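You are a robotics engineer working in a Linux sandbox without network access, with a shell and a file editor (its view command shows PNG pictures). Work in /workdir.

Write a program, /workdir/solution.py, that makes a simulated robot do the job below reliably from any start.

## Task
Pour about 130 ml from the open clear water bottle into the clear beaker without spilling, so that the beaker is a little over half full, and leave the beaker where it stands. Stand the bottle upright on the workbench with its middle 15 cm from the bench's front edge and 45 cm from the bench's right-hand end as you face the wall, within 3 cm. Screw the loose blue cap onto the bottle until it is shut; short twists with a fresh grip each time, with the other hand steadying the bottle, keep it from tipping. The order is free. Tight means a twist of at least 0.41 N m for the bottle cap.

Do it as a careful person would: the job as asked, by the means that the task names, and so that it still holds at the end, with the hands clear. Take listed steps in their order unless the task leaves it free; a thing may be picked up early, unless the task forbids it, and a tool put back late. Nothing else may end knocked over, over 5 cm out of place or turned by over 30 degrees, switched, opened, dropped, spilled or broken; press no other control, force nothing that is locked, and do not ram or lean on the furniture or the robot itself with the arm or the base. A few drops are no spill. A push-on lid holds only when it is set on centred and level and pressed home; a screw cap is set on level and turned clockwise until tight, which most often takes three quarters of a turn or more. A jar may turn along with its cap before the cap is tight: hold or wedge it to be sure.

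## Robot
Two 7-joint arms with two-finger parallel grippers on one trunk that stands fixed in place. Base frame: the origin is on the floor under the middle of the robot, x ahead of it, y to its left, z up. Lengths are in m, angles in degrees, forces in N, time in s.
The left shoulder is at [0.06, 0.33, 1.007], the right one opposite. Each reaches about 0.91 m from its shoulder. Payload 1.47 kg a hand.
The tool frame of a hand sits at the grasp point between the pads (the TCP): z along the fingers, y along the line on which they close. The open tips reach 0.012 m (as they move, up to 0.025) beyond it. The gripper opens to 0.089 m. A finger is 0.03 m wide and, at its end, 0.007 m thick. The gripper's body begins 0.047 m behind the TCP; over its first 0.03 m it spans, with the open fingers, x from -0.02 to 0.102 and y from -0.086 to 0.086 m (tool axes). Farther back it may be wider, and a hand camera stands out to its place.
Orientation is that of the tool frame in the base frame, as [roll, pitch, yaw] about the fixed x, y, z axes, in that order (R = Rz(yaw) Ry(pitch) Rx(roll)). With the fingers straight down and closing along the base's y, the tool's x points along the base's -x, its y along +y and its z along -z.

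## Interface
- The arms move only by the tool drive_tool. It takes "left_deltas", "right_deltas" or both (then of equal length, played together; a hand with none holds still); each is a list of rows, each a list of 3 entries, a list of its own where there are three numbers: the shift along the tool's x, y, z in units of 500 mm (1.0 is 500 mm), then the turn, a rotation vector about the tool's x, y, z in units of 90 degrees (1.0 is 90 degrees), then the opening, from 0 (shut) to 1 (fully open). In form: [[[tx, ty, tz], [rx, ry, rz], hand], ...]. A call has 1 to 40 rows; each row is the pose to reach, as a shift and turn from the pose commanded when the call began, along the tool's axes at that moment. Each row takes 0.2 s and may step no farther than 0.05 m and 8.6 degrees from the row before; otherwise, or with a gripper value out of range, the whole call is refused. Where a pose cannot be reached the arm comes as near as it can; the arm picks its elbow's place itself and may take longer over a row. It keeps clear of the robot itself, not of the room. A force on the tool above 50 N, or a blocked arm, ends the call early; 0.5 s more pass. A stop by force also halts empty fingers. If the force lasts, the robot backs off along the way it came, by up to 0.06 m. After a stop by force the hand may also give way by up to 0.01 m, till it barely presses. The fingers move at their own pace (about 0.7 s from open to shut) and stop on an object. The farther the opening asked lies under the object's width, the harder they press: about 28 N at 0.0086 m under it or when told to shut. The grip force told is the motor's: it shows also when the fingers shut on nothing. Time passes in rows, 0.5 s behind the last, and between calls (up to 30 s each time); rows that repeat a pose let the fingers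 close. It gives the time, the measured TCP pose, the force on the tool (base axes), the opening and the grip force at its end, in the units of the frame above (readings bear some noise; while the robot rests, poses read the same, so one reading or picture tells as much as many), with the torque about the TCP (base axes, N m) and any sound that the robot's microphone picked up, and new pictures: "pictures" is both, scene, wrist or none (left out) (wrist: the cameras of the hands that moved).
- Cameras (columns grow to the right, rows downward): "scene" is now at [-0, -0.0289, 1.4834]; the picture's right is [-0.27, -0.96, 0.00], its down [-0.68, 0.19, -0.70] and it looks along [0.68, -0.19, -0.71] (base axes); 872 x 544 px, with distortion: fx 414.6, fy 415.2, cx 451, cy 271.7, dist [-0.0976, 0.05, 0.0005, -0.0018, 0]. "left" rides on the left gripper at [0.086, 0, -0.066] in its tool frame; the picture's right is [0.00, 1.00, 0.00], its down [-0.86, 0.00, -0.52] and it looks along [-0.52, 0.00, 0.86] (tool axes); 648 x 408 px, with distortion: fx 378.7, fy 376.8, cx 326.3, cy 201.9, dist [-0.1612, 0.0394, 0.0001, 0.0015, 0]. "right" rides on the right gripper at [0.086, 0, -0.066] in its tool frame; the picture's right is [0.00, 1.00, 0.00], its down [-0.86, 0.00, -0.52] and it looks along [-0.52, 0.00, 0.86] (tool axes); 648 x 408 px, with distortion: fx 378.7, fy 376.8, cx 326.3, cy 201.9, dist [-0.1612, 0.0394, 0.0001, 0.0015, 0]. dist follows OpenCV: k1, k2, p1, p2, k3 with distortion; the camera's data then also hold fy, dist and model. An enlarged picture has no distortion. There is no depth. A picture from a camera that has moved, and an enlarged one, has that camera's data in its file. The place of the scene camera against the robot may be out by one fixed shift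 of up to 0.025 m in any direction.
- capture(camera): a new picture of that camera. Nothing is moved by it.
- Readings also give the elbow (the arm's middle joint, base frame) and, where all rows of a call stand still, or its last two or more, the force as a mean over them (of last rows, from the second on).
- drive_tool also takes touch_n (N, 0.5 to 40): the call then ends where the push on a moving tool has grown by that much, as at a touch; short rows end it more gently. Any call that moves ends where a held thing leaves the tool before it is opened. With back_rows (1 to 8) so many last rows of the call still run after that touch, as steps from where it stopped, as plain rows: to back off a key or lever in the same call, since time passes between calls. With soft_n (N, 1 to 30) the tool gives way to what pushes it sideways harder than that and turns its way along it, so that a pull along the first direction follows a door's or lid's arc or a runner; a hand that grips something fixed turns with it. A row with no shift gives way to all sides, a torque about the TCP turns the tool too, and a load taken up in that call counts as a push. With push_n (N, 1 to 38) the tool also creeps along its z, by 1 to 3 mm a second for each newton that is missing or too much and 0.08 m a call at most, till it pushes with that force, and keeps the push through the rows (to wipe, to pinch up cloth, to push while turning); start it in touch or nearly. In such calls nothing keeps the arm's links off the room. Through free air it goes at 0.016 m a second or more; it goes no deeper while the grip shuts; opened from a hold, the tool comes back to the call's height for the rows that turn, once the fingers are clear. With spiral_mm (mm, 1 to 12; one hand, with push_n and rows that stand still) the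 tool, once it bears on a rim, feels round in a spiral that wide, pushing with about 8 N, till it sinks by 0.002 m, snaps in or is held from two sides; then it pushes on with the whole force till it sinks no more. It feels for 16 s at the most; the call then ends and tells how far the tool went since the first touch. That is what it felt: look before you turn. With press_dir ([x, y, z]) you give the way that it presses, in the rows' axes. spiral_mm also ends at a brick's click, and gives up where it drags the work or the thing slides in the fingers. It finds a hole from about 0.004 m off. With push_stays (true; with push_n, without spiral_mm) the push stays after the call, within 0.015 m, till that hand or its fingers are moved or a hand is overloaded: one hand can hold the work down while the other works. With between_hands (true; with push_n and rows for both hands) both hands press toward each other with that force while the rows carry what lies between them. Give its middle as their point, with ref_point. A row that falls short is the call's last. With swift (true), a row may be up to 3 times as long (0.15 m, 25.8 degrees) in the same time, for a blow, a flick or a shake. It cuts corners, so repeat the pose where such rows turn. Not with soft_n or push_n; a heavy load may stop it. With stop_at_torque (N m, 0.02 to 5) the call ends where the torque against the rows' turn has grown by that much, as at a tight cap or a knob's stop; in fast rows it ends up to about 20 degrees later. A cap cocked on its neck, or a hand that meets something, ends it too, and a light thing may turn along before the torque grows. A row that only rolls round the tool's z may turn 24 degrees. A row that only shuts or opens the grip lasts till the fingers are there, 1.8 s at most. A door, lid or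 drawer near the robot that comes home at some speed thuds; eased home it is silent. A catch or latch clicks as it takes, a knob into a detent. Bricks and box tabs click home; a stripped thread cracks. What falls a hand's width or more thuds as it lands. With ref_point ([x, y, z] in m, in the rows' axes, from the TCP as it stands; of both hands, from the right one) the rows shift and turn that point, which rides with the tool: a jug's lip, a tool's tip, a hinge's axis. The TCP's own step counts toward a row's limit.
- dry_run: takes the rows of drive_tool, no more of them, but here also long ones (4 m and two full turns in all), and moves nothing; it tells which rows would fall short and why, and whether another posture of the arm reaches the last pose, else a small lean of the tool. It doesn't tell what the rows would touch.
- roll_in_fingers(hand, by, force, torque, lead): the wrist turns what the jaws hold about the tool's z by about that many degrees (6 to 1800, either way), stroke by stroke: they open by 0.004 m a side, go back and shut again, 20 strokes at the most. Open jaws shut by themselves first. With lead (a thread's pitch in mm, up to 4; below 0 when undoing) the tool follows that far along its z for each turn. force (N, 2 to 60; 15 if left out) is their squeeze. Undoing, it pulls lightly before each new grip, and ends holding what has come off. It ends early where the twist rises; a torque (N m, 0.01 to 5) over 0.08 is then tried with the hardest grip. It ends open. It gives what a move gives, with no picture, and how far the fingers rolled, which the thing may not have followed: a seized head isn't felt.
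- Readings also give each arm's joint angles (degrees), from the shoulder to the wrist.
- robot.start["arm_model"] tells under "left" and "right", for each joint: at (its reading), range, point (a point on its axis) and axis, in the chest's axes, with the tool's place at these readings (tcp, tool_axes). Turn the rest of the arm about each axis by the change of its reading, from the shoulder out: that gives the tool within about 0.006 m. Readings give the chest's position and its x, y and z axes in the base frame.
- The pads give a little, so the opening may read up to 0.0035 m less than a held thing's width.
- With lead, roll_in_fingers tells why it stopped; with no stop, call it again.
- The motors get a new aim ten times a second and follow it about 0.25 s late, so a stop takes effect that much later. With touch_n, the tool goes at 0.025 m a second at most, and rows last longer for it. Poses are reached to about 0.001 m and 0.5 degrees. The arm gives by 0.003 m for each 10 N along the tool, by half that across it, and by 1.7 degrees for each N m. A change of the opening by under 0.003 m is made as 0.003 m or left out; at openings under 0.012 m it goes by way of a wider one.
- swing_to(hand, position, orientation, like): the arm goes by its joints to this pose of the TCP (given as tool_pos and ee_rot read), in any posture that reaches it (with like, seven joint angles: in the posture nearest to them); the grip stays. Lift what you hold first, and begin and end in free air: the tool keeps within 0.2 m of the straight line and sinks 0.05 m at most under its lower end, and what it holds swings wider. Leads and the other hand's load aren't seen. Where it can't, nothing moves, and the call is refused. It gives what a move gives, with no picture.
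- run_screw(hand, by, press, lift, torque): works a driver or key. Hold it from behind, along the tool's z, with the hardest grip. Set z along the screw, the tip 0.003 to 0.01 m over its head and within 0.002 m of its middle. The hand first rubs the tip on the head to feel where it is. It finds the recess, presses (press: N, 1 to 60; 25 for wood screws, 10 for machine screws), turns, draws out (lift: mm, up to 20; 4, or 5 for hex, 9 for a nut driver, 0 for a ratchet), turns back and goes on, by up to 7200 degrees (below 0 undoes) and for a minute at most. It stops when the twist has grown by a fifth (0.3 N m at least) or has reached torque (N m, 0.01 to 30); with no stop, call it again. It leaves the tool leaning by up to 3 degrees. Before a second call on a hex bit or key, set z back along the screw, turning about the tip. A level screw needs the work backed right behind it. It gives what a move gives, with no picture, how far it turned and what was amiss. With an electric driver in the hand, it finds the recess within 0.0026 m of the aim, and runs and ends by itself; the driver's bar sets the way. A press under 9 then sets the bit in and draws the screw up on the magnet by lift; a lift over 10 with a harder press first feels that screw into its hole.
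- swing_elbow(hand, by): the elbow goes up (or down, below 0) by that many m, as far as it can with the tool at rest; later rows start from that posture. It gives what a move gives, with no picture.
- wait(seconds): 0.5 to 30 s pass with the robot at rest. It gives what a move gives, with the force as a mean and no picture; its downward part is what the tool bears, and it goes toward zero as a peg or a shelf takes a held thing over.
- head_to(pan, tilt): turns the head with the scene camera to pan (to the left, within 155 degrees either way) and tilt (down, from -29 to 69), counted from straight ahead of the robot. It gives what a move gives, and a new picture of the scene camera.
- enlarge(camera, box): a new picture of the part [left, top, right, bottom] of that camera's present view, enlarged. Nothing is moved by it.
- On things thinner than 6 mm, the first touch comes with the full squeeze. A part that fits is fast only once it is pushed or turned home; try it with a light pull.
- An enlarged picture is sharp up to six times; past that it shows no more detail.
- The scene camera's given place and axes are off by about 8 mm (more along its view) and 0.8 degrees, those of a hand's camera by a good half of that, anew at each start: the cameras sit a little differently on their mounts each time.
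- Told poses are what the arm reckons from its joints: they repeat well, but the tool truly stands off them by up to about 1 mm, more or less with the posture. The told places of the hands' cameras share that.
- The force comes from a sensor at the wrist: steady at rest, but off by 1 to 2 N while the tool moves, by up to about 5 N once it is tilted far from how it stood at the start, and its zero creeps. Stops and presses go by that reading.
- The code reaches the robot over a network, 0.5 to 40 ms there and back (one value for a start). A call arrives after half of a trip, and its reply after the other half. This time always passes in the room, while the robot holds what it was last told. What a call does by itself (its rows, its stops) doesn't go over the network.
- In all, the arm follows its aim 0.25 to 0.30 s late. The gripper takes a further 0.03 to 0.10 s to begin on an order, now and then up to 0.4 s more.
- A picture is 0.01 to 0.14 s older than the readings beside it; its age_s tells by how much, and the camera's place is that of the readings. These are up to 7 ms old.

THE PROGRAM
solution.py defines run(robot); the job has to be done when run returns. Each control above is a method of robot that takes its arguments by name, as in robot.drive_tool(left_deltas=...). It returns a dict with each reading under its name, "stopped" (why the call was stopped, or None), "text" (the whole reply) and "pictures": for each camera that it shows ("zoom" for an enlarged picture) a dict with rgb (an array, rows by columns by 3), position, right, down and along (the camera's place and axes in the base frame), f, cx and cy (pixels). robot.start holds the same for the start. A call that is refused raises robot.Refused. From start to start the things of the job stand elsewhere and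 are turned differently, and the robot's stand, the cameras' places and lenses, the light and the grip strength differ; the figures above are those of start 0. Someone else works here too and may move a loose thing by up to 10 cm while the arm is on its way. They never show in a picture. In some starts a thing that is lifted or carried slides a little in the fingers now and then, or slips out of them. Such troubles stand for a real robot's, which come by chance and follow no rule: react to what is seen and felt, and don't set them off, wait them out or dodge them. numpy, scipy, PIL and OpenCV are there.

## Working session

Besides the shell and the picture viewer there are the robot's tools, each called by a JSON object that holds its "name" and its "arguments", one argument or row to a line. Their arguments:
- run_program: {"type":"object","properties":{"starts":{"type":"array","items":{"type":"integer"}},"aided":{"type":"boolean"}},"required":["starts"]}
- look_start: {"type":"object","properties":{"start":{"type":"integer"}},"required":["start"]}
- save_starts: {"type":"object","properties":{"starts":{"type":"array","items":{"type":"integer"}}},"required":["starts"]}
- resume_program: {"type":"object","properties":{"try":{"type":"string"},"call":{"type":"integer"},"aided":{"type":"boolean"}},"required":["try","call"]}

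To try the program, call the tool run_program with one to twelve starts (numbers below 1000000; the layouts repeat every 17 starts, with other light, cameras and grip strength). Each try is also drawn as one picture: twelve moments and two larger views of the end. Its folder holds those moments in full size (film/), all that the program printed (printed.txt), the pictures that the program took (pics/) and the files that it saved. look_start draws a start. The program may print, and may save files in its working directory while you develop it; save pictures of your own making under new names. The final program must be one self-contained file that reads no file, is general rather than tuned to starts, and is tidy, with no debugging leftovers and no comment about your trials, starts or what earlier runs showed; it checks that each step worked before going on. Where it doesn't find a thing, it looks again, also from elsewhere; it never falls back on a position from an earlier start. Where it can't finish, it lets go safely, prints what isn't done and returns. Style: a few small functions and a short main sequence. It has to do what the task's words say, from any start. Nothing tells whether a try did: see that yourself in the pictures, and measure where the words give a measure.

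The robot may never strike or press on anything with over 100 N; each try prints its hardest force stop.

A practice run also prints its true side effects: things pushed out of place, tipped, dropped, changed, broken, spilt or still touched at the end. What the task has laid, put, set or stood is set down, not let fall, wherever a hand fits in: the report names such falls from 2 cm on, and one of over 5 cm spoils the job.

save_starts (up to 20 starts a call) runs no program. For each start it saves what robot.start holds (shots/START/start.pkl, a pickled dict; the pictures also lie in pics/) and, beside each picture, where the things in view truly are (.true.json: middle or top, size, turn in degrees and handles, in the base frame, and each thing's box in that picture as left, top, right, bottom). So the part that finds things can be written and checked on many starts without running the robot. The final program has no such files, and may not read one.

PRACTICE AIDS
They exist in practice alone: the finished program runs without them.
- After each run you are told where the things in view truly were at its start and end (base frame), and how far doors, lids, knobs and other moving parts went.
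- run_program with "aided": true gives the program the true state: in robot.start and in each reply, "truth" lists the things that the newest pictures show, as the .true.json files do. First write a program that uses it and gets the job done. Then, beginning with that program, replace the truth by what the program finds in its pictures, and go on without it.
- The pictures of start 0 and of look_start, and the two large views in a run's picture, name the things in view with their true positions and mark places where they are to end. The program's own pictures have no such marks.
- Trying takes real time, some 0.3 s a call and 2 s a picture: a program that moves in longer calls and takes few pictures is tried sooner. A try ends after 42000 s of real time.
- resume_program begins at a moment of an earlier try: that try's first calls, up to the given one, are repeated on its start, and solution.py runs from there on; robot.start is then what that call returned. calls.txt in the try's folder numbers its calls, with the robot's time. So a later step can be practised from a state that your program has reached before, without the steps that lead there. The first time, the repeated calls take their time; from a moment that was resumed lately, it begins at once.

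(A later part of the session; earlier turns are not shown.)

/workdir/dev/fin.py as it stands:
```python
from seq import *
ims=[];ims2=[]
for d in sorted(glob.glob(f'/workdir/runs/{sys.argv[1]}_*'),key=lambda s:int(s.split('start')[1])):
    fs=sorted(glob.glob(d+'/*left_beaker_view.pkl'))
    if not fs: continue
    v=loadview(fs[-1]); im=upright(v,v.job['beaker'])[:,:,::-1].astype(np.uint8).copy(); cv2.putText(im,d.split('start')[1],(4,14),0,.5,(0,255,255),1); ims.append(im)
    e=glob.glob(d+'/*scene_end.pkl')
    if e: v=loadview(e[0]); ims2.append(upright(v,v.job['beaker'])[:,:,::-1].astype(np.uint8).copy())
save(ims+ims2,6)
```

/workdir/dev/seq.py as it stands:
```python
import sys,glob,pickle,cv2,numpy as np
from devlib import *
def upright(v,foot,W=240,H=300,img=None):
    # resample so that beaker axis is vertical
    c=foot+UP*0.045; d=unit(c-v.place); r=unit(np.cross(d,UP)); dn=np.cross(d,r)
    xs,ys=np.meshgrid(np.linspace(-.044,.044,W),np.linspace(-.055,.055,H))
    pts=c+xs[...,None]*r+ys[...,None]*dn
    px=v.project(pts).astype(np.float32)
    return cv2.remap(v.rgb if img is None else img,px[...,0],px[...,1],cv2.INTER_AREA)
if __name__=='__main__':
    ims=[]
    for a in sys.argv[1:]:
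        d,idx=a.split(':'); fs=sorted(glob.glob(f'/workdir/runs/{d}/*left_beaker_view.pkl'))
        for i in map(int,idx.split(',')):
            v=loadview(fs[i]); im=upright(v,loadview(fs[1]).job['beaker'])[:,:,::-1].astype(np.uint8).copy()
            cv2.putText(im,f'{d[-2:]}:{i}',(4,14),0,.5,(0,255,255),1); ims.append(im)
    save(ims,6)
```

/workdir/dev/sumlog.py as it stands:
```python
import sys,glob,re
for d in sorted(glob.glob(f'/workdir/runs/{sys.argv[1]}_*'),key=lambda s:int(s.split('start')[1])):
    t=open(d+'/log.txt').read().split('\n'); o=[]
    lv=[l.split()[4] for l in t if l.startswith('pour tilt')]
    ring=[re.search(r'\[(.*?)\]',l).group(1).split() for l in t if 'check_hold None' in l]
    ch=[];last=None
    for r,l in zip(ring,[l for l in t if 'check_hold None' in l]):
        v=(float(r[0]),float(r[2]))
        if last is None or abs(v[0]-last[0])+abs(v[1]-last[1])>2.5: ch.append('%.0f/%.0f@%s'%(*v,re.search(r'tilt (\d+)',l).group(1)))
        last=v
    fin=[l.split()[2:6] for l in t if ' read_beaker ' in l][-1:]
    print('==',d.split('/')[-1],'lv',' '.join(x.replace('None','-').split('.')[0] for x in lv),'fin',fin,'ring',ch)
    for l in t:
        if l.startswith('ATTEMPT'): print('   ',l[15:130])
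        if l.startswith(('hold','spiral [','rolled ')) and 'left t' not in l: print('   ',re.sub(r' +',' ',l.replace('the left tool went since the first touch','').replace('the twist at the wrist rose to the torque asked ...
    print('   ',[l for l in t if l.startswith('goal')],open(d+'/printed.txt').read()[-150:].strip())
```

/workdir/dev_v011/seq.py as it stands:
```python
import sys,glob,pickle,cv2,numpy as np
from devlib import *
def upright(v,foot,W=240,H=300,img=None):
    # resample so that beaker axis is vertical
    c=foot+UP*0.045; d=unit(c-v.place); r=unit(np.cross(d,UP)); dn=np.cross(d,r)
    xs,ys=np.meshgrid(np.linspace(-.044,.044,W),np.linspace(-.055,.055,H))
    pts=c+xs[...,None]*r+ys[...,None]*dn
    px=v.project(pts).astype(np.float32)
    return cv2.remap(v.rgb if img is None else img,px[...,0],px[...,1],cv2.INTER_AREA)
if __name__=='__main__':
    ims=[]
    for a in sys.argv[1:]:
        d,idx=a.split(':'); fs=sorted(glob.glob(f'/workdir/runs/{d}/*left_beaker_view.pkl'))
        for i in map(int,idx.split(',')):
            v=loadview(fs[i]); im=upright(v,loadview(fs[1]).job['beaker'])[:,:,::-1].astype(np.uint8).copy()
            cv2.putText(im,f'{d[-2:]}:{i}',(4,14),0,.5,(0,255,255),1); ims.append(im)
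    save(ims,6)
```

{"name": "run_program", "arguments": {
  "starts": [51,52,54,55,56,58,59,60,64,65,76,110]
}}

```text
start 51: the program ran to its end; ended at 205 s after 139 calls; force stops 0; side effects: none; picture: runs/020_start51/film.png
truly, at the start (base frame, m): water bottle middle [0.599, 0.051, 0.944], turned 29.0 degrees; beaker middle [0.607, -0.21, 0.893], turned 145.0 degrees; workbench middle [0.95, 0.7, 0.425], turned -90.0 degrees
truly, at the end (base frame, m): water bottle middle [0.701, 0.165, 0.944], turned 29.0 degrees; beaker middle [0.607, -0.21, 0.893], turned 145.0 degrees; workbench middle [0.95, 0.7, 0.425], turned -90.0 degrees; bottle cap middle [0.701, 0.165, 1.034], turned -42.0 degrees
truly, parts that move: solder spool turns from 0 (shut) to 360 (open) degrees: -0 at the start, -0 to -0 on the way, -0 at the end; left bay's plus spring slides from 0 (shut) to 2 (open) mm: -0 at the start, -0 to -0 on the way, -0 at the end; servo tester switch turns from -12 (shut) to 12 (open) degrees: -12 at the start, -12 to -12 on the way, -12 at the end; servo tester dial turns from -90 (shut) to 90 (open) degrees: 0 at the start, 0 to 0 on the way, 0 at the end; encoder knob turns from 0 (shut) to 360 (open) degrees: 0 at the start, 0 to 0 on the way, 0 at the end; station switch turns from -12 (shut) to 12 (open) degrees: -12 at the start, -12 to -12 on the way, -12 at the end; temperature dial turns from -100 (shut) to 100 (open) degrees: 0 at the start, 0 to 0 on the way, 0 at the end
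Done: about 136 ml poured, the cap tight and the bottle at its place.

start 52: the program ran to its end; ended at 204 s after 139 calls; force stops 0; side effects: none; picture: runs/020_start52/film.png
truly, at the start (base frame, m): water bottle middle [0.593, -0.046, 0.944], turned 149.0 degrees; beaker middle [0.62, -0.341, 0.893], turned 40.0 degrees; workbench middle [0.9, 0.6, 0.425], turned -90.0 degrees; bottle cap middle [0.64, 0.18, 0.858], turned -90.0 degrees
truly, at the end (base frame, m): water bottle middle [0.653, 0.062, 0.944], turned 156.0 degrees; beaker middle [0.62, -0.341, 0.893], turned 40.0 degrees; workbench middle [0.9, 0.6, 0.425], turned -90.0 degrees
truly, parts that move: solder spool turns from 0 (shut) to 360 (open) degrees: -0 at the start, -0 to -0 on the way, -0 at the end; right bay's plus spring slides from 0 (shut) to 2 (open) mm: -0 at the start, -0 to -0 on the way, -0 at the end; servo tester switch turns from -12 (shut) to 12 (open) degrees: -12 at the start, -12 to -12 on the way, -12 at the end; servo tester dial turns from -90 (shut) to 90 (open) degrees: 0 at the start, 0 to 0 on the way, 0 at the end; station switch turns from -12 (shut) to 12 (open) degrees: -12 at the start, -12 to -12 on the way, -12 at the end; temperature dial turns from -100 (shut) to 100 (open) degrees: 0 at the start, 0 to 0 on the way, 0 at the end
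Done: about 135 ml poured, the cap tight and the bottle at its place.

start 54: the program ran to its end; ended at 208 s after 137 calls; force stops 0; side effects: none; picture: runs/020_start54/film.png
truly, at the start (base frame, m): water bottle middle [0.612, -0.022, 0.944], turned -17.0 degrees; beaker middle [0.608, -0.163, 0.893], turned -117.0 degrees; workbench middle [0.95, 0.6, 0.425], turned -90.0 degrees
truly, at the end (base frame, m): water bottle middle [0.699, 0.06, 0.944], turned -9.0 degrees; beaker middle [0.608, -0.163, 0.893], turned -117.0 degrees; workbench middle [0.95, 0.6, 0.425], turned -90.0 degrees
truly, parts that move: solder spool turns from 0 (shut) to 360 (open) degrees: -0 at the start, -0 to -0 on the way, -0 at the end; left bay's plus spring slides from 0 (shut) to 2 (open) mm: -0 at the start, -0 to -0 on the way, -0 at the end; right bay's plus spring slides from 0 (shut) to 2 (open) mm: -0 at the start, -0 to -0 on the way, -0 at the end; servo tester switch turns from -12 (shut) to 12 (open) degrees: -12 at the start, -12 to -12 on the way, -12 at the end; servo tester dial turns from -90 (shut) to 90 (open) degrees: 0 at the start, 0 to 0 on the way, 0 at the end; station switch turns from -12 (shut) to 12 (open) degrees: -12 at the start, -12 to -12 on the way, -12 at the end; temperature dial turns from -100 (shut) to 100 (open) degrees: 0 at the start, 0 to 0 on the way, 0 at the end
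Done: about 131 ml poured, the cap tight and the bottle at its place.

start 55: the program ran to its end; ended at 204 s after 139 calls; force stops 0; side effects: none; picture: runs/020_start55/film.png
truly, at the start (base frame, m): water bottle middle [0.637, 0.009, 0.944], turned 95.0 degrees; beaker middle [0.827, -0.184, 0.893], turned -106.0 degrees; workbench middle [1.0, 0.7, 0.425], turned -90.0 degrees
truly, at the end (base frame, m): water bottle middle [0.748, 0.163, 0.944], turned 101.0 degrees; beaker middle [0.827, -0.184, 0.893], turned -106.0 degrees; workbench middle [1.0, 0.7, 0.425], turned -90.0 degrees; bottle cap middle [0.748, 0.163, 1.034], turned -38.0 degrees
truly, parts that move: solder spool turns from 0 (shut) to 360 (open) degrees: -0 at the start, -0 to -0 on the way, -0 at the end; right bay's plus spring slides from 0 (shut) to 2 (open) mm: -0 at the start, -0 to -0 on the way, -0 at the end; left bay's plus spring slides from 0 (shut) to 2 (open) mm: -0 at the start, -0 to -0 on the way, -0 at the end; servo tester switch turns from -12 (shut) to 12 (open) degrees: -12 at the start, -12 to -12 on the way, -12 at the end; servo tester dial turns from -90 (shut) to 90 (open) degrees: 0 at the start, 0 to 0 on the way, 0 at the end; encoder knob turns from 0 (shut) to 360 (open) degrees: 0 at the start, 0 to 0 on the way, 0 at the end; station switch turns from -12 (shut) to 12 (open) degrees: -12 at the start, -12 to -12 on the way, -12 at the end; temperature dial turns from -100 (shut) to 100 (open) degrees: 0 at the start, 0 to 0 on the way, 0 at the end
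Done: about 132 ml poured, the cap tight and the bottle at its place.

start 56: the program ran to its end; ended at 220 s after 142 calls; force stops 0; side effects: none; picture: runs/020_start56/film.png
truly, at the start (base frame, m): water bottle middle [0.676, -0.047, 0.944], turned 179.0 degrees; beaker middle [0.679, -0.143, 0.893], turned -105.0 degrees; workbench middle [0.9, 0.65, 0.425], turned -90.0 degrees; bottle cap middle [0.64, 0.23, 0.858], turned -90.0 degrees
truly, at the end (base frame, m): water bottle middle [0.65, 0.113, 0.944], turned -168.0 degrees; beaker middle [0.679, -0.143, 0.893], turned -105.0 degrees; workbench middle [0.9, 0.65, 0.425], turned -90.0 degrees; bottle cap middle [0.65, 0.113, 1.034], turned -43.0 degrees
truly, parts that move: solder spool turns from 0 (shut) to 360 (open) degrees: -0 at the start, -0 to -0 on the way, -0 at the end; left bay's plus spring slides from 0 (shut) to 2 (open) mm: -0 at the start, -0 to -0 on the way, -0 at the end; right bay's plus spring slides from 0 (shut) to 2 (open) mm: -0 at the start, -0 to -0 on the way, -0 at the end; temperature dial turns from -100 (shut) to 100 (open) degrees: 0 at the start, 0 to 0 on the way, 0 at the end; servo tester switch turns from -12 (shut) to 12 (open) degrees: -12 at the start, -12 to -12 on the way, -12 at the end; station switch turns from -12 (shut) to 12 (open) degrees: -12 at the start, -12 to -12 on the way, -12 at the end
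Done: about 130 ml poured, the cap tight and the bottle at its place.

start 58: the program ran to its end; ended at 221 s after 137 calls; force stops 0; side effects: none; picture: runs/020_start58/film.png
truly, at the start (base frame, m): water bottle middle [0.769, 0.007, 0.944], turned 25.0 degrees; beaker middle [0.7, -0.11, 0.893], turned 121.0 degrees; workbench middle [1.0, 0.7, 0.425], turned -90.0 degrees
truly, at the end (base frame, m): water bottle middle [0.752, 0.163, 0.944], turned 56.0 degrees; beaker middle [0.7, -0.11, 0.893], turned 121.0 degrees; workbench middle [1.0, 0.7, 0.425], turned -90.0 degrees
truly, parts that move: solder spool turns from 0 (shut) to 360 (open) degrees: -0 at the start, -0 to -0 on the way, -0 at the end; temperature dial turns from -100 (shut) to 100 (open) degrees: 0 at the start, 0 to 0 on the way, 0 at the end; right bay's plus spring slides from 0 (shut) to 2 (open) mm: -0 at the start, -0 to -0 on the way, -0 at the end; left bay's plus spring slides from 0 (shut) to 2 (open) mm: -0 at the start, -0 to -0 on the way, -0 at the end; servo tester switch turns from -12 (shut) to 12 (open) degrees: -12 at the start, -12 to -12 on the way, -12 at the end; servo tester dial turns from -90 (shut) to 90 (open) degrees: 0 at the start, 0 to 0 on the way, 0 at the end; encoder knob turns from 0 (shut) to 360 (open) degrees: 0 at the start, 0 to 0 on the way, 0 at the end; station switch turns from -12 (shut) to 12 (open) degrees: -12 at the start, -12 to -12 on the way, -12 at the end
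Done: about 129 ml poured, the cap tight and the bottle at its place.

start 59: the program ran to its end; ended at 300 s after 177 calls; force stops 0; side effects: none; picture: runs/020_start59/film.png
truly, at the start (base frame, m): water bottle middle [0.711, 0.081, 0.944], turned -55.0 degrees; beaker middle [0.597, 0.008, 0.893], turned -131.0 degrees; workbench middle [0.95, 0.7, 0.425], turned -90.0 degrees
truly, at the end (base frame, m): water bottle middle [0.703, 0.17, 0.944], turned -32.0 degrees; beaker middle [0.597, 0.008, 0.893], turned -131.0 degrees; workbench middle [0.95, 0.7, 0.425], turned -90.0 degrees; bottle cap middle [0.703, 0.17, 1.034], turned -39.0 degrees
truly, parts that move: solder spool turns from 0 (shut) to 360 (open) degrees: -0 at the start, -0 to -0 on the way, -0 at the end; temperature dial turns from -100 (shut) to 100 (open) degrees: 0 at the start, 0 to 0 on the way, 0 at the end; station switch turns from -12 (shut) to 12 (open) degrees: -12 at the start, -12 to -12 on the way, -12 at the end; servo tester switch turns from -12 (shut) to 12 (open) degrees: -12 at the start, -12 to -12 on the way, -12 at the end; servo tester dial turns from -90 (shut) to 90 (open) degrees: 0 at the start, 0 to 0 on the way, 0 at the end; encoder knob turns from 0 (shut) to 360 (open) degrees: 0 at the start, 0 to 0 on the way, 0 at the end
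Done: about 127 ml poured, the cap tight and the bottle at its place.

start 60: the program ran to its end; ended at 199 s after 135 calls; force stops 0; side effects: none; picture: runs/020_start60/film.png
truly, at the start (base frame, m): water bottle middle [0.548, 0.002, 0.944], turned -19.0 degrees; beaker middle [0.669, -0.281, 0.893], turned 56.0 degrees; workbench middle [0.9, 0.65, 0.425], turned -90.0 degrees
truly, at the end (base frame, m): water bottle middle [0.649, 0.112, 0.944], turned -15.0 degrees; beaker middle [0.669, -0.281, 0.893], turned 56.0 degrees; workbench middle [0.9, 0.65, 0.425], turned -90.0 degrees; bottle cap middle [0.649, 0.112, 1.034], turned -44.0 degrees
truly, parts that move: solder spool turns from 0 (shut) to 360 (open) degrees: -0 at the start, -0 to -0 on the way, -0 at the end; left bay's plus spring slides from 0 (shut) to 2 (open) mm: -0 at the start, -0 to -0 on the way, -0 at the end; right bay's plus spring slides from 0 (shut) to 2 (open) mm: -0 at the start, -0 to -0 on the way, -0 at the end; servo tester switch turns from -12 (shut) to 12 (open) degrees: -12 at the start, -12 to -12 on the way, -12 at the end; station switch turns from -12 (shut) to 12 (open) degrees: -12 at the start, -12 to -12 on the way, -12 at the end
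Done: about 129 ml poured, the cap tight and the bottle at its place.

start 64: the program ran to its end; ended at 243 s after 160 calls; force stops 0; side effects: none; picture: runs/020_start64/film.png
truly, at the start (base frame, m): water bottle middle [0.613, -0.03, 0.944], turned 162.0 degrees; beaker middle [0.75, -0.158, 0.893], turned -4.0 degrees; workbench middle [0.95, 0.65, 0.425], turned -90.0 degrees
truly, at the end (base frame, m): water bottle middle [0.702, 0.109, 0.944], turned 174.0 degrees; beaker middle [0.75, -0.158, 0.893], turned -4.0 degrees; workbench middle [0.95, 0.65, 0.425], turned -90.0 degrees; bottle cap middle [0.702, 0.109, 1.033], turned -66.0 degrees
truly, parts that move: solder spool turns from 0 (shut) to 360 (open) degrees: -0 at the start, -0 to -0 on the way, -0 at the end; temperature dial turns from -100 (shut) to 100 (open) degrees: 0 at the start, 0 to 0 on the way, 0 at the end; left bay's plus spring slides from 0 (shut) to 2 (open) mm: -0 at the start, -0 to -0 on the way, -0 at the end; right bay's plus spring slides from 0 (shut) to 2 (open) mm: -0 at the start, -0 to -0 on the way, -0 at the end; servo tester switch turns from -12 (shut) to 12 (open) degrees: -12 at the start, -12 to -12 on the way, -12 at the end; encoder knob turns from 0 (shut) to 360 (open) degrees: 0 at the start, 0 to 0 on the way, 0 at the end; servo tester dial turns from -90 (shut) to 90 (open) degrees: 0 at the start, 0 to 0 on the way, 0 at the end; station switch turns from -12 (shut) to 12 (open) degrees: -12 at the start, -12 to -12 on the way, -12 at the end
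Done: about 129 ml poured, the cap tight and the bottle at its place.

start 65: the program ran to its end; ended at 278 s after 185 calls; force stops 0; side effects: none; picture: runs/020_start65/film.png
truly, at the start (base frame, m): water bottle middle [0.612, 0.031, 0.944], turned -126.0 degrees; beaker middle [0.583, -0.072, 0.893], turned 24.0 degrees; workbench middle [0.9, 0.7, 0.425], turned -90.0 degrees; bottle cap middle [0.64, 0.28, 0.858], turned -90.0 degrees
truly, at the end (base frame, m): water bottle middle [0.653, 0.166, 0.944], turned -90.0 degrees; beaker middle [0.583, -0.072, 0.893], turned 24.0 degrees; workbench middle [0.9, 0.7, 0.425], turned -90.0 degrees; bottle cap middle [0.653, 0.166, 1.034], turned -45.0 degrees
truly, parts that move: solder spool turns from 0 (shut) to 360 (open) degrees: -0 at the start, -0 to -0 on the way, -0 at the end; temperature dial turns from -100 (shut) to 100 (open) degrees: 0 at the start, 0 to 0 on the way, 0 at the end; servo tester switch turns from -12 (shut) to 12 (open) degrees: -12 at the start, -12 to -12 on the way, -12 at the end; servo tester dial turns from -90 (shut) to 90 (open) degrees: 0 at the start, 0 to 0 on the way, 0 at the end; encoder knob turns from 0 (shut) to 360 (open) degrees: 0 at the start, 0 to 0 on the way, 0 at the end; station switch turns from -12 (shut) to 12 (open) degrees: -12 at the start, -12 to -12 on the way, -12 at the end
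Done: about 132 ml poured, the cap tight and the bottle at its place.

start 76: the program ran to its end; ended at 230 s after 143 calls; force stops 0; side effects: none; picture: runs/020_start76/film.png
truly, at the start (base frame, m): water bottle middle [0.711, 0.081, 0.944], turned -55.0 degrees; beaker middle [0.597, 0.008, 0.893], turned -131.0 degrees; workbench middle [0.95, 0.7, 0.425], turned -90.0 degrees
truly, at the end (base frame, m): water bottle middle [0.699, 0.161, 0.944], turned -38.0 degrees; beaker middle [0.597, 0.008, 0.893], turned -131.0 degrees; workbench middle [0.95, 0.7, 0.425], turned -90.0 degrees; bottle cap middle [0.699, 0.161, 1.034], turned -44.0 degrees
truly, parts that move: solder spool turns from 0 (shut) to 360 (open) degrees: -0 at the start, -0 to -0 on the way, -0 at the end; right bay's plus spring slides from 0 (shut) to 2 (open) mm: -0 at the start, -0 to -0 on the way, -0 at the end; temperature dial turns from -100 (shut) to 100 (open) degrees: 0 at the start, 0 to 0 on the way, 0 at the end; left bay's plus spring slides from 0 (shut) to 2 (open) mm: -0 at the start, -0 to -0 on the way, -0 at the end; servo tester switch turns from -12 (shut) to 12 (open) degrees: -12 at the start, -12 to -12 on the way, -12 at the end; servo tester dial turns from -90 (shut) to 90 (open) degrees: 0 at the start, 0 to 0 on the way, 0 at the end; encoder knob turns from 0 (shut) to 360 (open) degrees: 0 at the start, 0 to 0 on the way, 0 at the end; station switch turns from -12 (shut) to 12 (open) degrees: -12 at the start, -12 to -12 on the way, -12 at the end
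Done: about 130 ml poured, the cap tight and the bottle at its place.

start 110: the program ran to its end; ended at 251 s after 161 calls; force stops 0; side effects: none; picture: runs/020_start110/film.png
truly, at the start (base frame, m): water bottle middle [0.711, 0.081, 0.944], turned -55.0 degrees; beaker middle [0.597, 0.008, 0.893], turned -131.0 degrees; workbench middle [0.95, 0.7, 0.425], turned -90.0 degrees
truly, at the end (base frame, m): water bottle middle [0.701, 0.161, 0.944], turned -39.0 degrees; beaker middle [0.597, 0.008, 0.893], turned -131.0 degrees; workbench middle [0.95, 0.7, 0.425], turned -90.0 degrees; bottle cap middle [0.701, 0.161, 1.034], turned -46.0 degrees
truly, parts that move: solder spool turns from 0 (shut) to 360 (open) degrees: -0 at the start, -0 to -0 on the way, -0 at the end; temperature dial turns from -100 (shut) to 100 (open) degrees: 0 at the start, 0 to 0 on the way, 0 at the end; station switch turns from -12 (shut) to 12 (open) degrees: -12 at the start, -12 to -12 on the way, -12 at the end; left bay's plus spring slides from 0 (shut) to 2 (open) mm: -0 at the start, -0 to -0 on the way, -0 at the end; servo tester switch turns from -12 (shut) to 12 (open) degrees: -12 at the start, -12 to -12 on the way, -12 at the end; servo tester dial turns from -90 (shut) to 90 (open) degrees: 0 at the start, 0 to 0 on the way, 0 at the end; encoder knob turns from 0 (shut) to 360 (open) degrees: 0 at the start, 0 to 0 on the way, 0 at the end
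Done: about 128 ml poured, the cap tight and the bottle at its place.
```

```bash
cd /workdir/dev; python3 sumlog.py 020 | cut -c1-230 | grep -v "goal \["; python3 fin.py 020
```

```text
== 020_start51 lv - - - - - - - - 22 40 58 79 94 103 111 121 122 125 132 136 fin [['136.130']] ring ['75/3@0']
    rolled 266.0 4 TQ
== 020_start52 lv - - - - - - - - 21 34 53 76 93 106 110 122 124 129 134 fin [['134.505']] ring ['79/2@0']
    rolled 255.0 4 TQ
== 020_start54 lv - - - - - - - 7 22 39 64 79 95 106 114 121 124 126 131 fin [['131.044']] ring ['78/2@0']
    rolled 264.0 4 TQ
== 020_start55 lv - - - - - - - 8 15 32 55 73 94 107 113 120 123 128 132 fin [['132.141']] ring ['76/3@0']
    rolled 253.0 4 TQ
== 020_start56 lv - - - - - - - - 21 43 61 81 97 104 113 121 127 129 fin [['129.721']] ring ['73/2@0']
    rolled 256.0 4 TQ
== 020_start58 lv - - - - - - - 8 19 41 57 78 92 103 111 118 124 126 129 fin [['129.429']] ring ['74/1@0', '62/-6@55']
    rolled 253.0 4 TQ
== 020_start59 lv - - - - - - - - 23 38 60 80 95 106 114 121 126 127 fin [['127.175']] ring ['79/1@0']
    cap_bottle Failed('the left hand was stopped in row 5 (left hand): the held thing left the tool; the commanded pose
    rolled 262.0 4 TQ
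== 020_start60 lv - - - - - - - - 25 42 56 74 90 104 115 119 129 128 fin [['128.982']] ring ['79/3@0']
    rolled 256.0 4 TQ
== 020_start64 lv - - - - - - - - 21 42 61 80 95 108 118 120 126 128 fin [['128.729']] ring ['74/3@0']
    cap_bottle Failed('the left hand was stopped in row 10 (left hand): the held thing left the tool; the commanded pos
    rolled 264.0 4 TQ
== 020_start65 lv - - - - - - - 9 26 40 61 79 94 110 114 121 125 129 132 fin [['132.039']] ring ['67/-4@0']
    cap_bottle Failed('the left hand was stopped in row 7 (left hand): the held thing left the tool; the commanded pose
    rolled 256.0 4 TQ
== 020_start76 lv - - - - - - - 8 20 35 54 77 96 104 115 123 128 130 fin [['130.058']] ring ['73/2@0', '74/-3@70', '73/2@72', '74/-3@76', '73/2@79', '74/-4@80', '73/2@82', '74/-4@83', '73/2@85']
    rolled 265.0 4 TQ
== 020_start110 lv - - - - - - - - 20 39 58 77 93 105 112 116 127 128 fin [['128.204']] ring ['60/7@0']
    rolled 266.0 4 TQ
```

View /workdir/view/a.png

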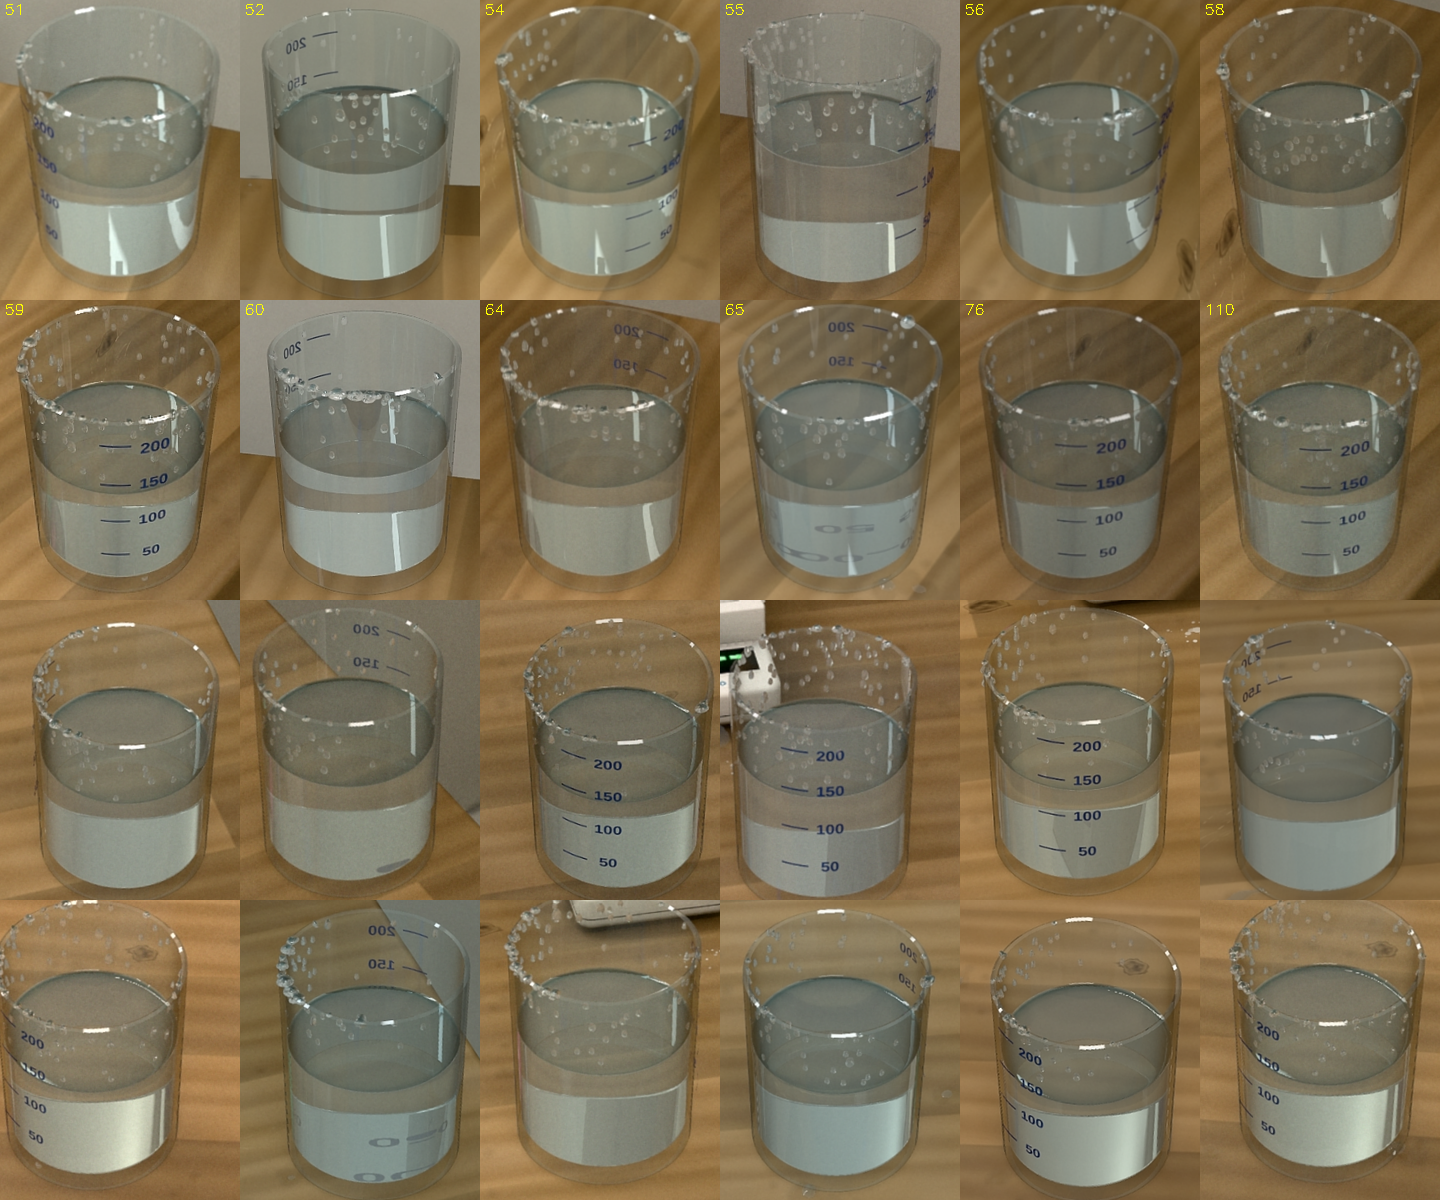

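```bash
cd /workdir/runs; for s in 59 64 65; do echo == $s; grep -v "check_hold\|read_beaker\|pour tilt\|beaker_stands\|force on the tool changed\|find_beaker" 020_start$s/log.txt | sed -n '/watch_beaker/,/screw_cap/p' | sed 's/ q\[.*\] g/ g/' | cut -c1-130; done
```

```text
== 59
#8 watch_beaker None   t65.1 [ 522.9  111.2 1056.9] g0.0889
#48 find_cap ([691.4 278.2 847.6] [   0.    0. 1000.])  
#49 find_cap ([690.8 277.8 847.8] [   0.    0. 1000.])  
#49 grip_cap None   t120.4 [690.8 277.7 900.2] g0.0335
#49 take_cap None   t120.4 [690.8 277.7 900.2] g0.0335
   STOP drive_tool 122.0 stopped in row 5 (left hand): the held thing left the tool; the commanded pose is now the measured one
ATTEMPT FAILED cap_bottle Failed('the left hand was stopped in row 5 (left hand): the held thing left the tool; the commanded pose
#50 find_cap ([685.2 310.9 846.2] [   0.    0. 1000.])  
#50 carry None   t137.3 [ 594.5  209.4 1090.2] g0.0623
#50 set_down None   t146.6 [595.2 209.3 941.6] g0.0623
#51 find_bottle [596.  209.3 851.2]  
#52 find_bottle [595.3 209.5 850.2]  
#52 take_bottle None   t166.1 [594.9 209.2 939.3] g0.0623
#52 carry None   t175.3 [ 594.5 -123.1 1089.2] g0.0612
#53 find_cap ([677.9 293.  847.5] [   0.    0. 1000.])  
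#54 find_cap ([677.4 292.6 847.6] [   0.    0. 1000.])  
#54 grip_cap None   t186.1 [677.4 292.6 901.1] g0.0335
#54 take_cap None   t186.1 [677.4 292.6 901.1] g0.0335
#54 carry None   t194.8 [ 594.8  208.9 1090.8] g0.0612
#54 set_down None   t202.4 [595.5 209.3 964. ] g0.0612
#54 regrip None   t207.3 [595.2 209.4 925.2] g0.0612
#55 find_bottle [600.2 207.3 847.8]  
#55 cap_in_hand [ 594.3  207.4 1076.6]   t216.9 [ 594.7  208.2 1104.2] g0.0331
   STOP drive_tool 227.1 stopped in row 3 (left hand): it sank and bears again, or is held from two sides; the commanded pose is n
spiral ['the left tool went since the first touch: [-0.0008, -0.002, -0.0095]']
#55 seat_cap None   t227.1 [ 599.3  207.  1053.4] g0.0331
   STOP roll_in_fingers 255.6 the twist at the wrist rose to the torque asked for
rolled 262.0 4 the twist at the wrist rose to the torque asked for
#55 screw_cap None   t255.6 [ 600.3  208.7 1053.1] g0.0504
== 64
#8 watch_beaker None   t46.7 [ 690.5  -10.7 1067.3] g0.0889
#48 find_cap ([690.7 228.6 847.5] [   0.    0. 1000.])  
#49 find_cap ([690.  228.6 847.4] [   0.    0. 1000.])  
#49 grip_cap None   t100.7 [690.1 227.8 900.9] g0.0334
#49 take_cap None   t100.7 [690.1 227.8 900.9] g0.0334
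   STOP drive_tool 103.4 stopped in row 10 (left hand): the held thing left the tool; the commanded pose is now the measured one
ATTEMPT FAILED cap_bottle Failed('the left hand was stopped in row 10 (left hand): the held thing left the tool; the commanded pos
#50 find_cap ([678.1 356.2 852.4] [   0.    0. 1000.])  
#50 carry None   t120.3 [ 598.3  203.  1089.3] g0.0608
#50 set_down None   t129.3 [598.8 202.4 946.1] g0.0608
#51 find_bottle [598.8 202.5 849.3]  
#52 find_bottle [599.7 203.  849.3]  
#52 take_bottle None   t147.5 [599.  203.5 944.2] g0.0608
#53 find_cap ([675.2 344.6 847.5] [   0.    0. 1000.])  
#54 find_cap ([674.6 344.7 847.7] [   0.    0. 1000.])  
#54 grip_cap None   t158.1 [673.9 344.8 901. ] g0.0331
#54 take_cap None   t158.1 [673.9 344.8 901. ] g0.0331
#54 set_down None   t161.3 [599.2 203.6 944.2] g0.0608
#54 regrip None   t165.6 [599.  203.5 925.3] g0.0608
#55 find_bottle [597.9 202.4 847.8]  
#55 cap_in_hand [ 597.5  202.7 1066.6]   t175.0 [ 598.3  203.8 1104.6] g0.0331
#55 seat_cap None   t179.7 [ 599.   203.5 1064. ] g0.0331
   STOP roll_in_fingers 208.2 the twist at the wrist rose to the torque asked for
rolled 264.0 4 the twist at the wrist rose to the torque asked for
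#55 screw_cap None   t208.2 [ 600.1  203.6 1053.2] g0.0490
== 65
#8 watch_beaker None   t45.5 [ 517.    30.7 1058.1] g0.0888
#50 find_cap ([641.2 276.6 847.7] [   0.    0. 1000.])  
#51 find_cap ([640.6 277.2 847.9] [   0.    0. 1000.])  
#51 grip_cap None   t99.4 [639.9 277.5 900.8] g0.0337
#51 take_cap None   t99.4 [639.9 277.5 900.8] g0.0337
   STOP drive_tool 101.4 stopped in row 7 (left hand): the held thing left the tool; the commanded pose is now the measured one
ATTEMPT FAILED cap_bottle Failed('the left hand was stopped in row 7 (left hand): the held thing left the tool; the commanded pose
#52 find_cap ([656.  334.9 836.2] [   0.    0. 1000.])  
#52 carry None   t116.8 [ 551.7  202.2 1089.3] g0.0607
#52 set_down None   t124.7 [552.6 202.1 959.6] g0.0607
#53 find_bottle [555.  203.  849.8]  
#54 find_bottle [555.2 203.3 849.3]  
#54 take_bottle None   t142.7 [554.8 203.5 945. ] g0.0607
#54 carry None   t152.8 [ 563.1 -205.  1089.2] g0.0607
#55 find_cap ([638.2 327.9 847.8] [   0.    0. 1000.])  
#56 find_cap ([638.5 328.4 848.1] [   0.    0. 1000.])  
#56 grip_cap None   t163.1 [638.7 328.4 901.2] g0.0337
#56 take_cap None   t163.1 [638.7 328.4 901.2] g0.0337
#56 carry None   t171.9 [ 550.3  201.9 1090.2] g0.0607
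#56 set_down None   t179.6 [551.3 202.  964.1] g0.0607
#56 regrip None   t183.6 [550.2 202.5 925.3] g0.0611
#57 find_bottle [559.8 203.8 847.7]  
#57 cap_in_hand [ 550.   200.7 1076.3]   t193.1 [ 549.9  201.  1104.5] g0.0337
#57 seat_cap None   t198.1 [ 559.8  204.7 1054.7] g0.0337
   STOP roll_in_fingers 226.7 the twist at the wrist rose to the torque asked for
rolled 256.0 4 the twist at the wrist rose to the torque asked for
#57 screw_cap None   t226.7 [ 561.3  206.1 1054.1] g0.0505
```

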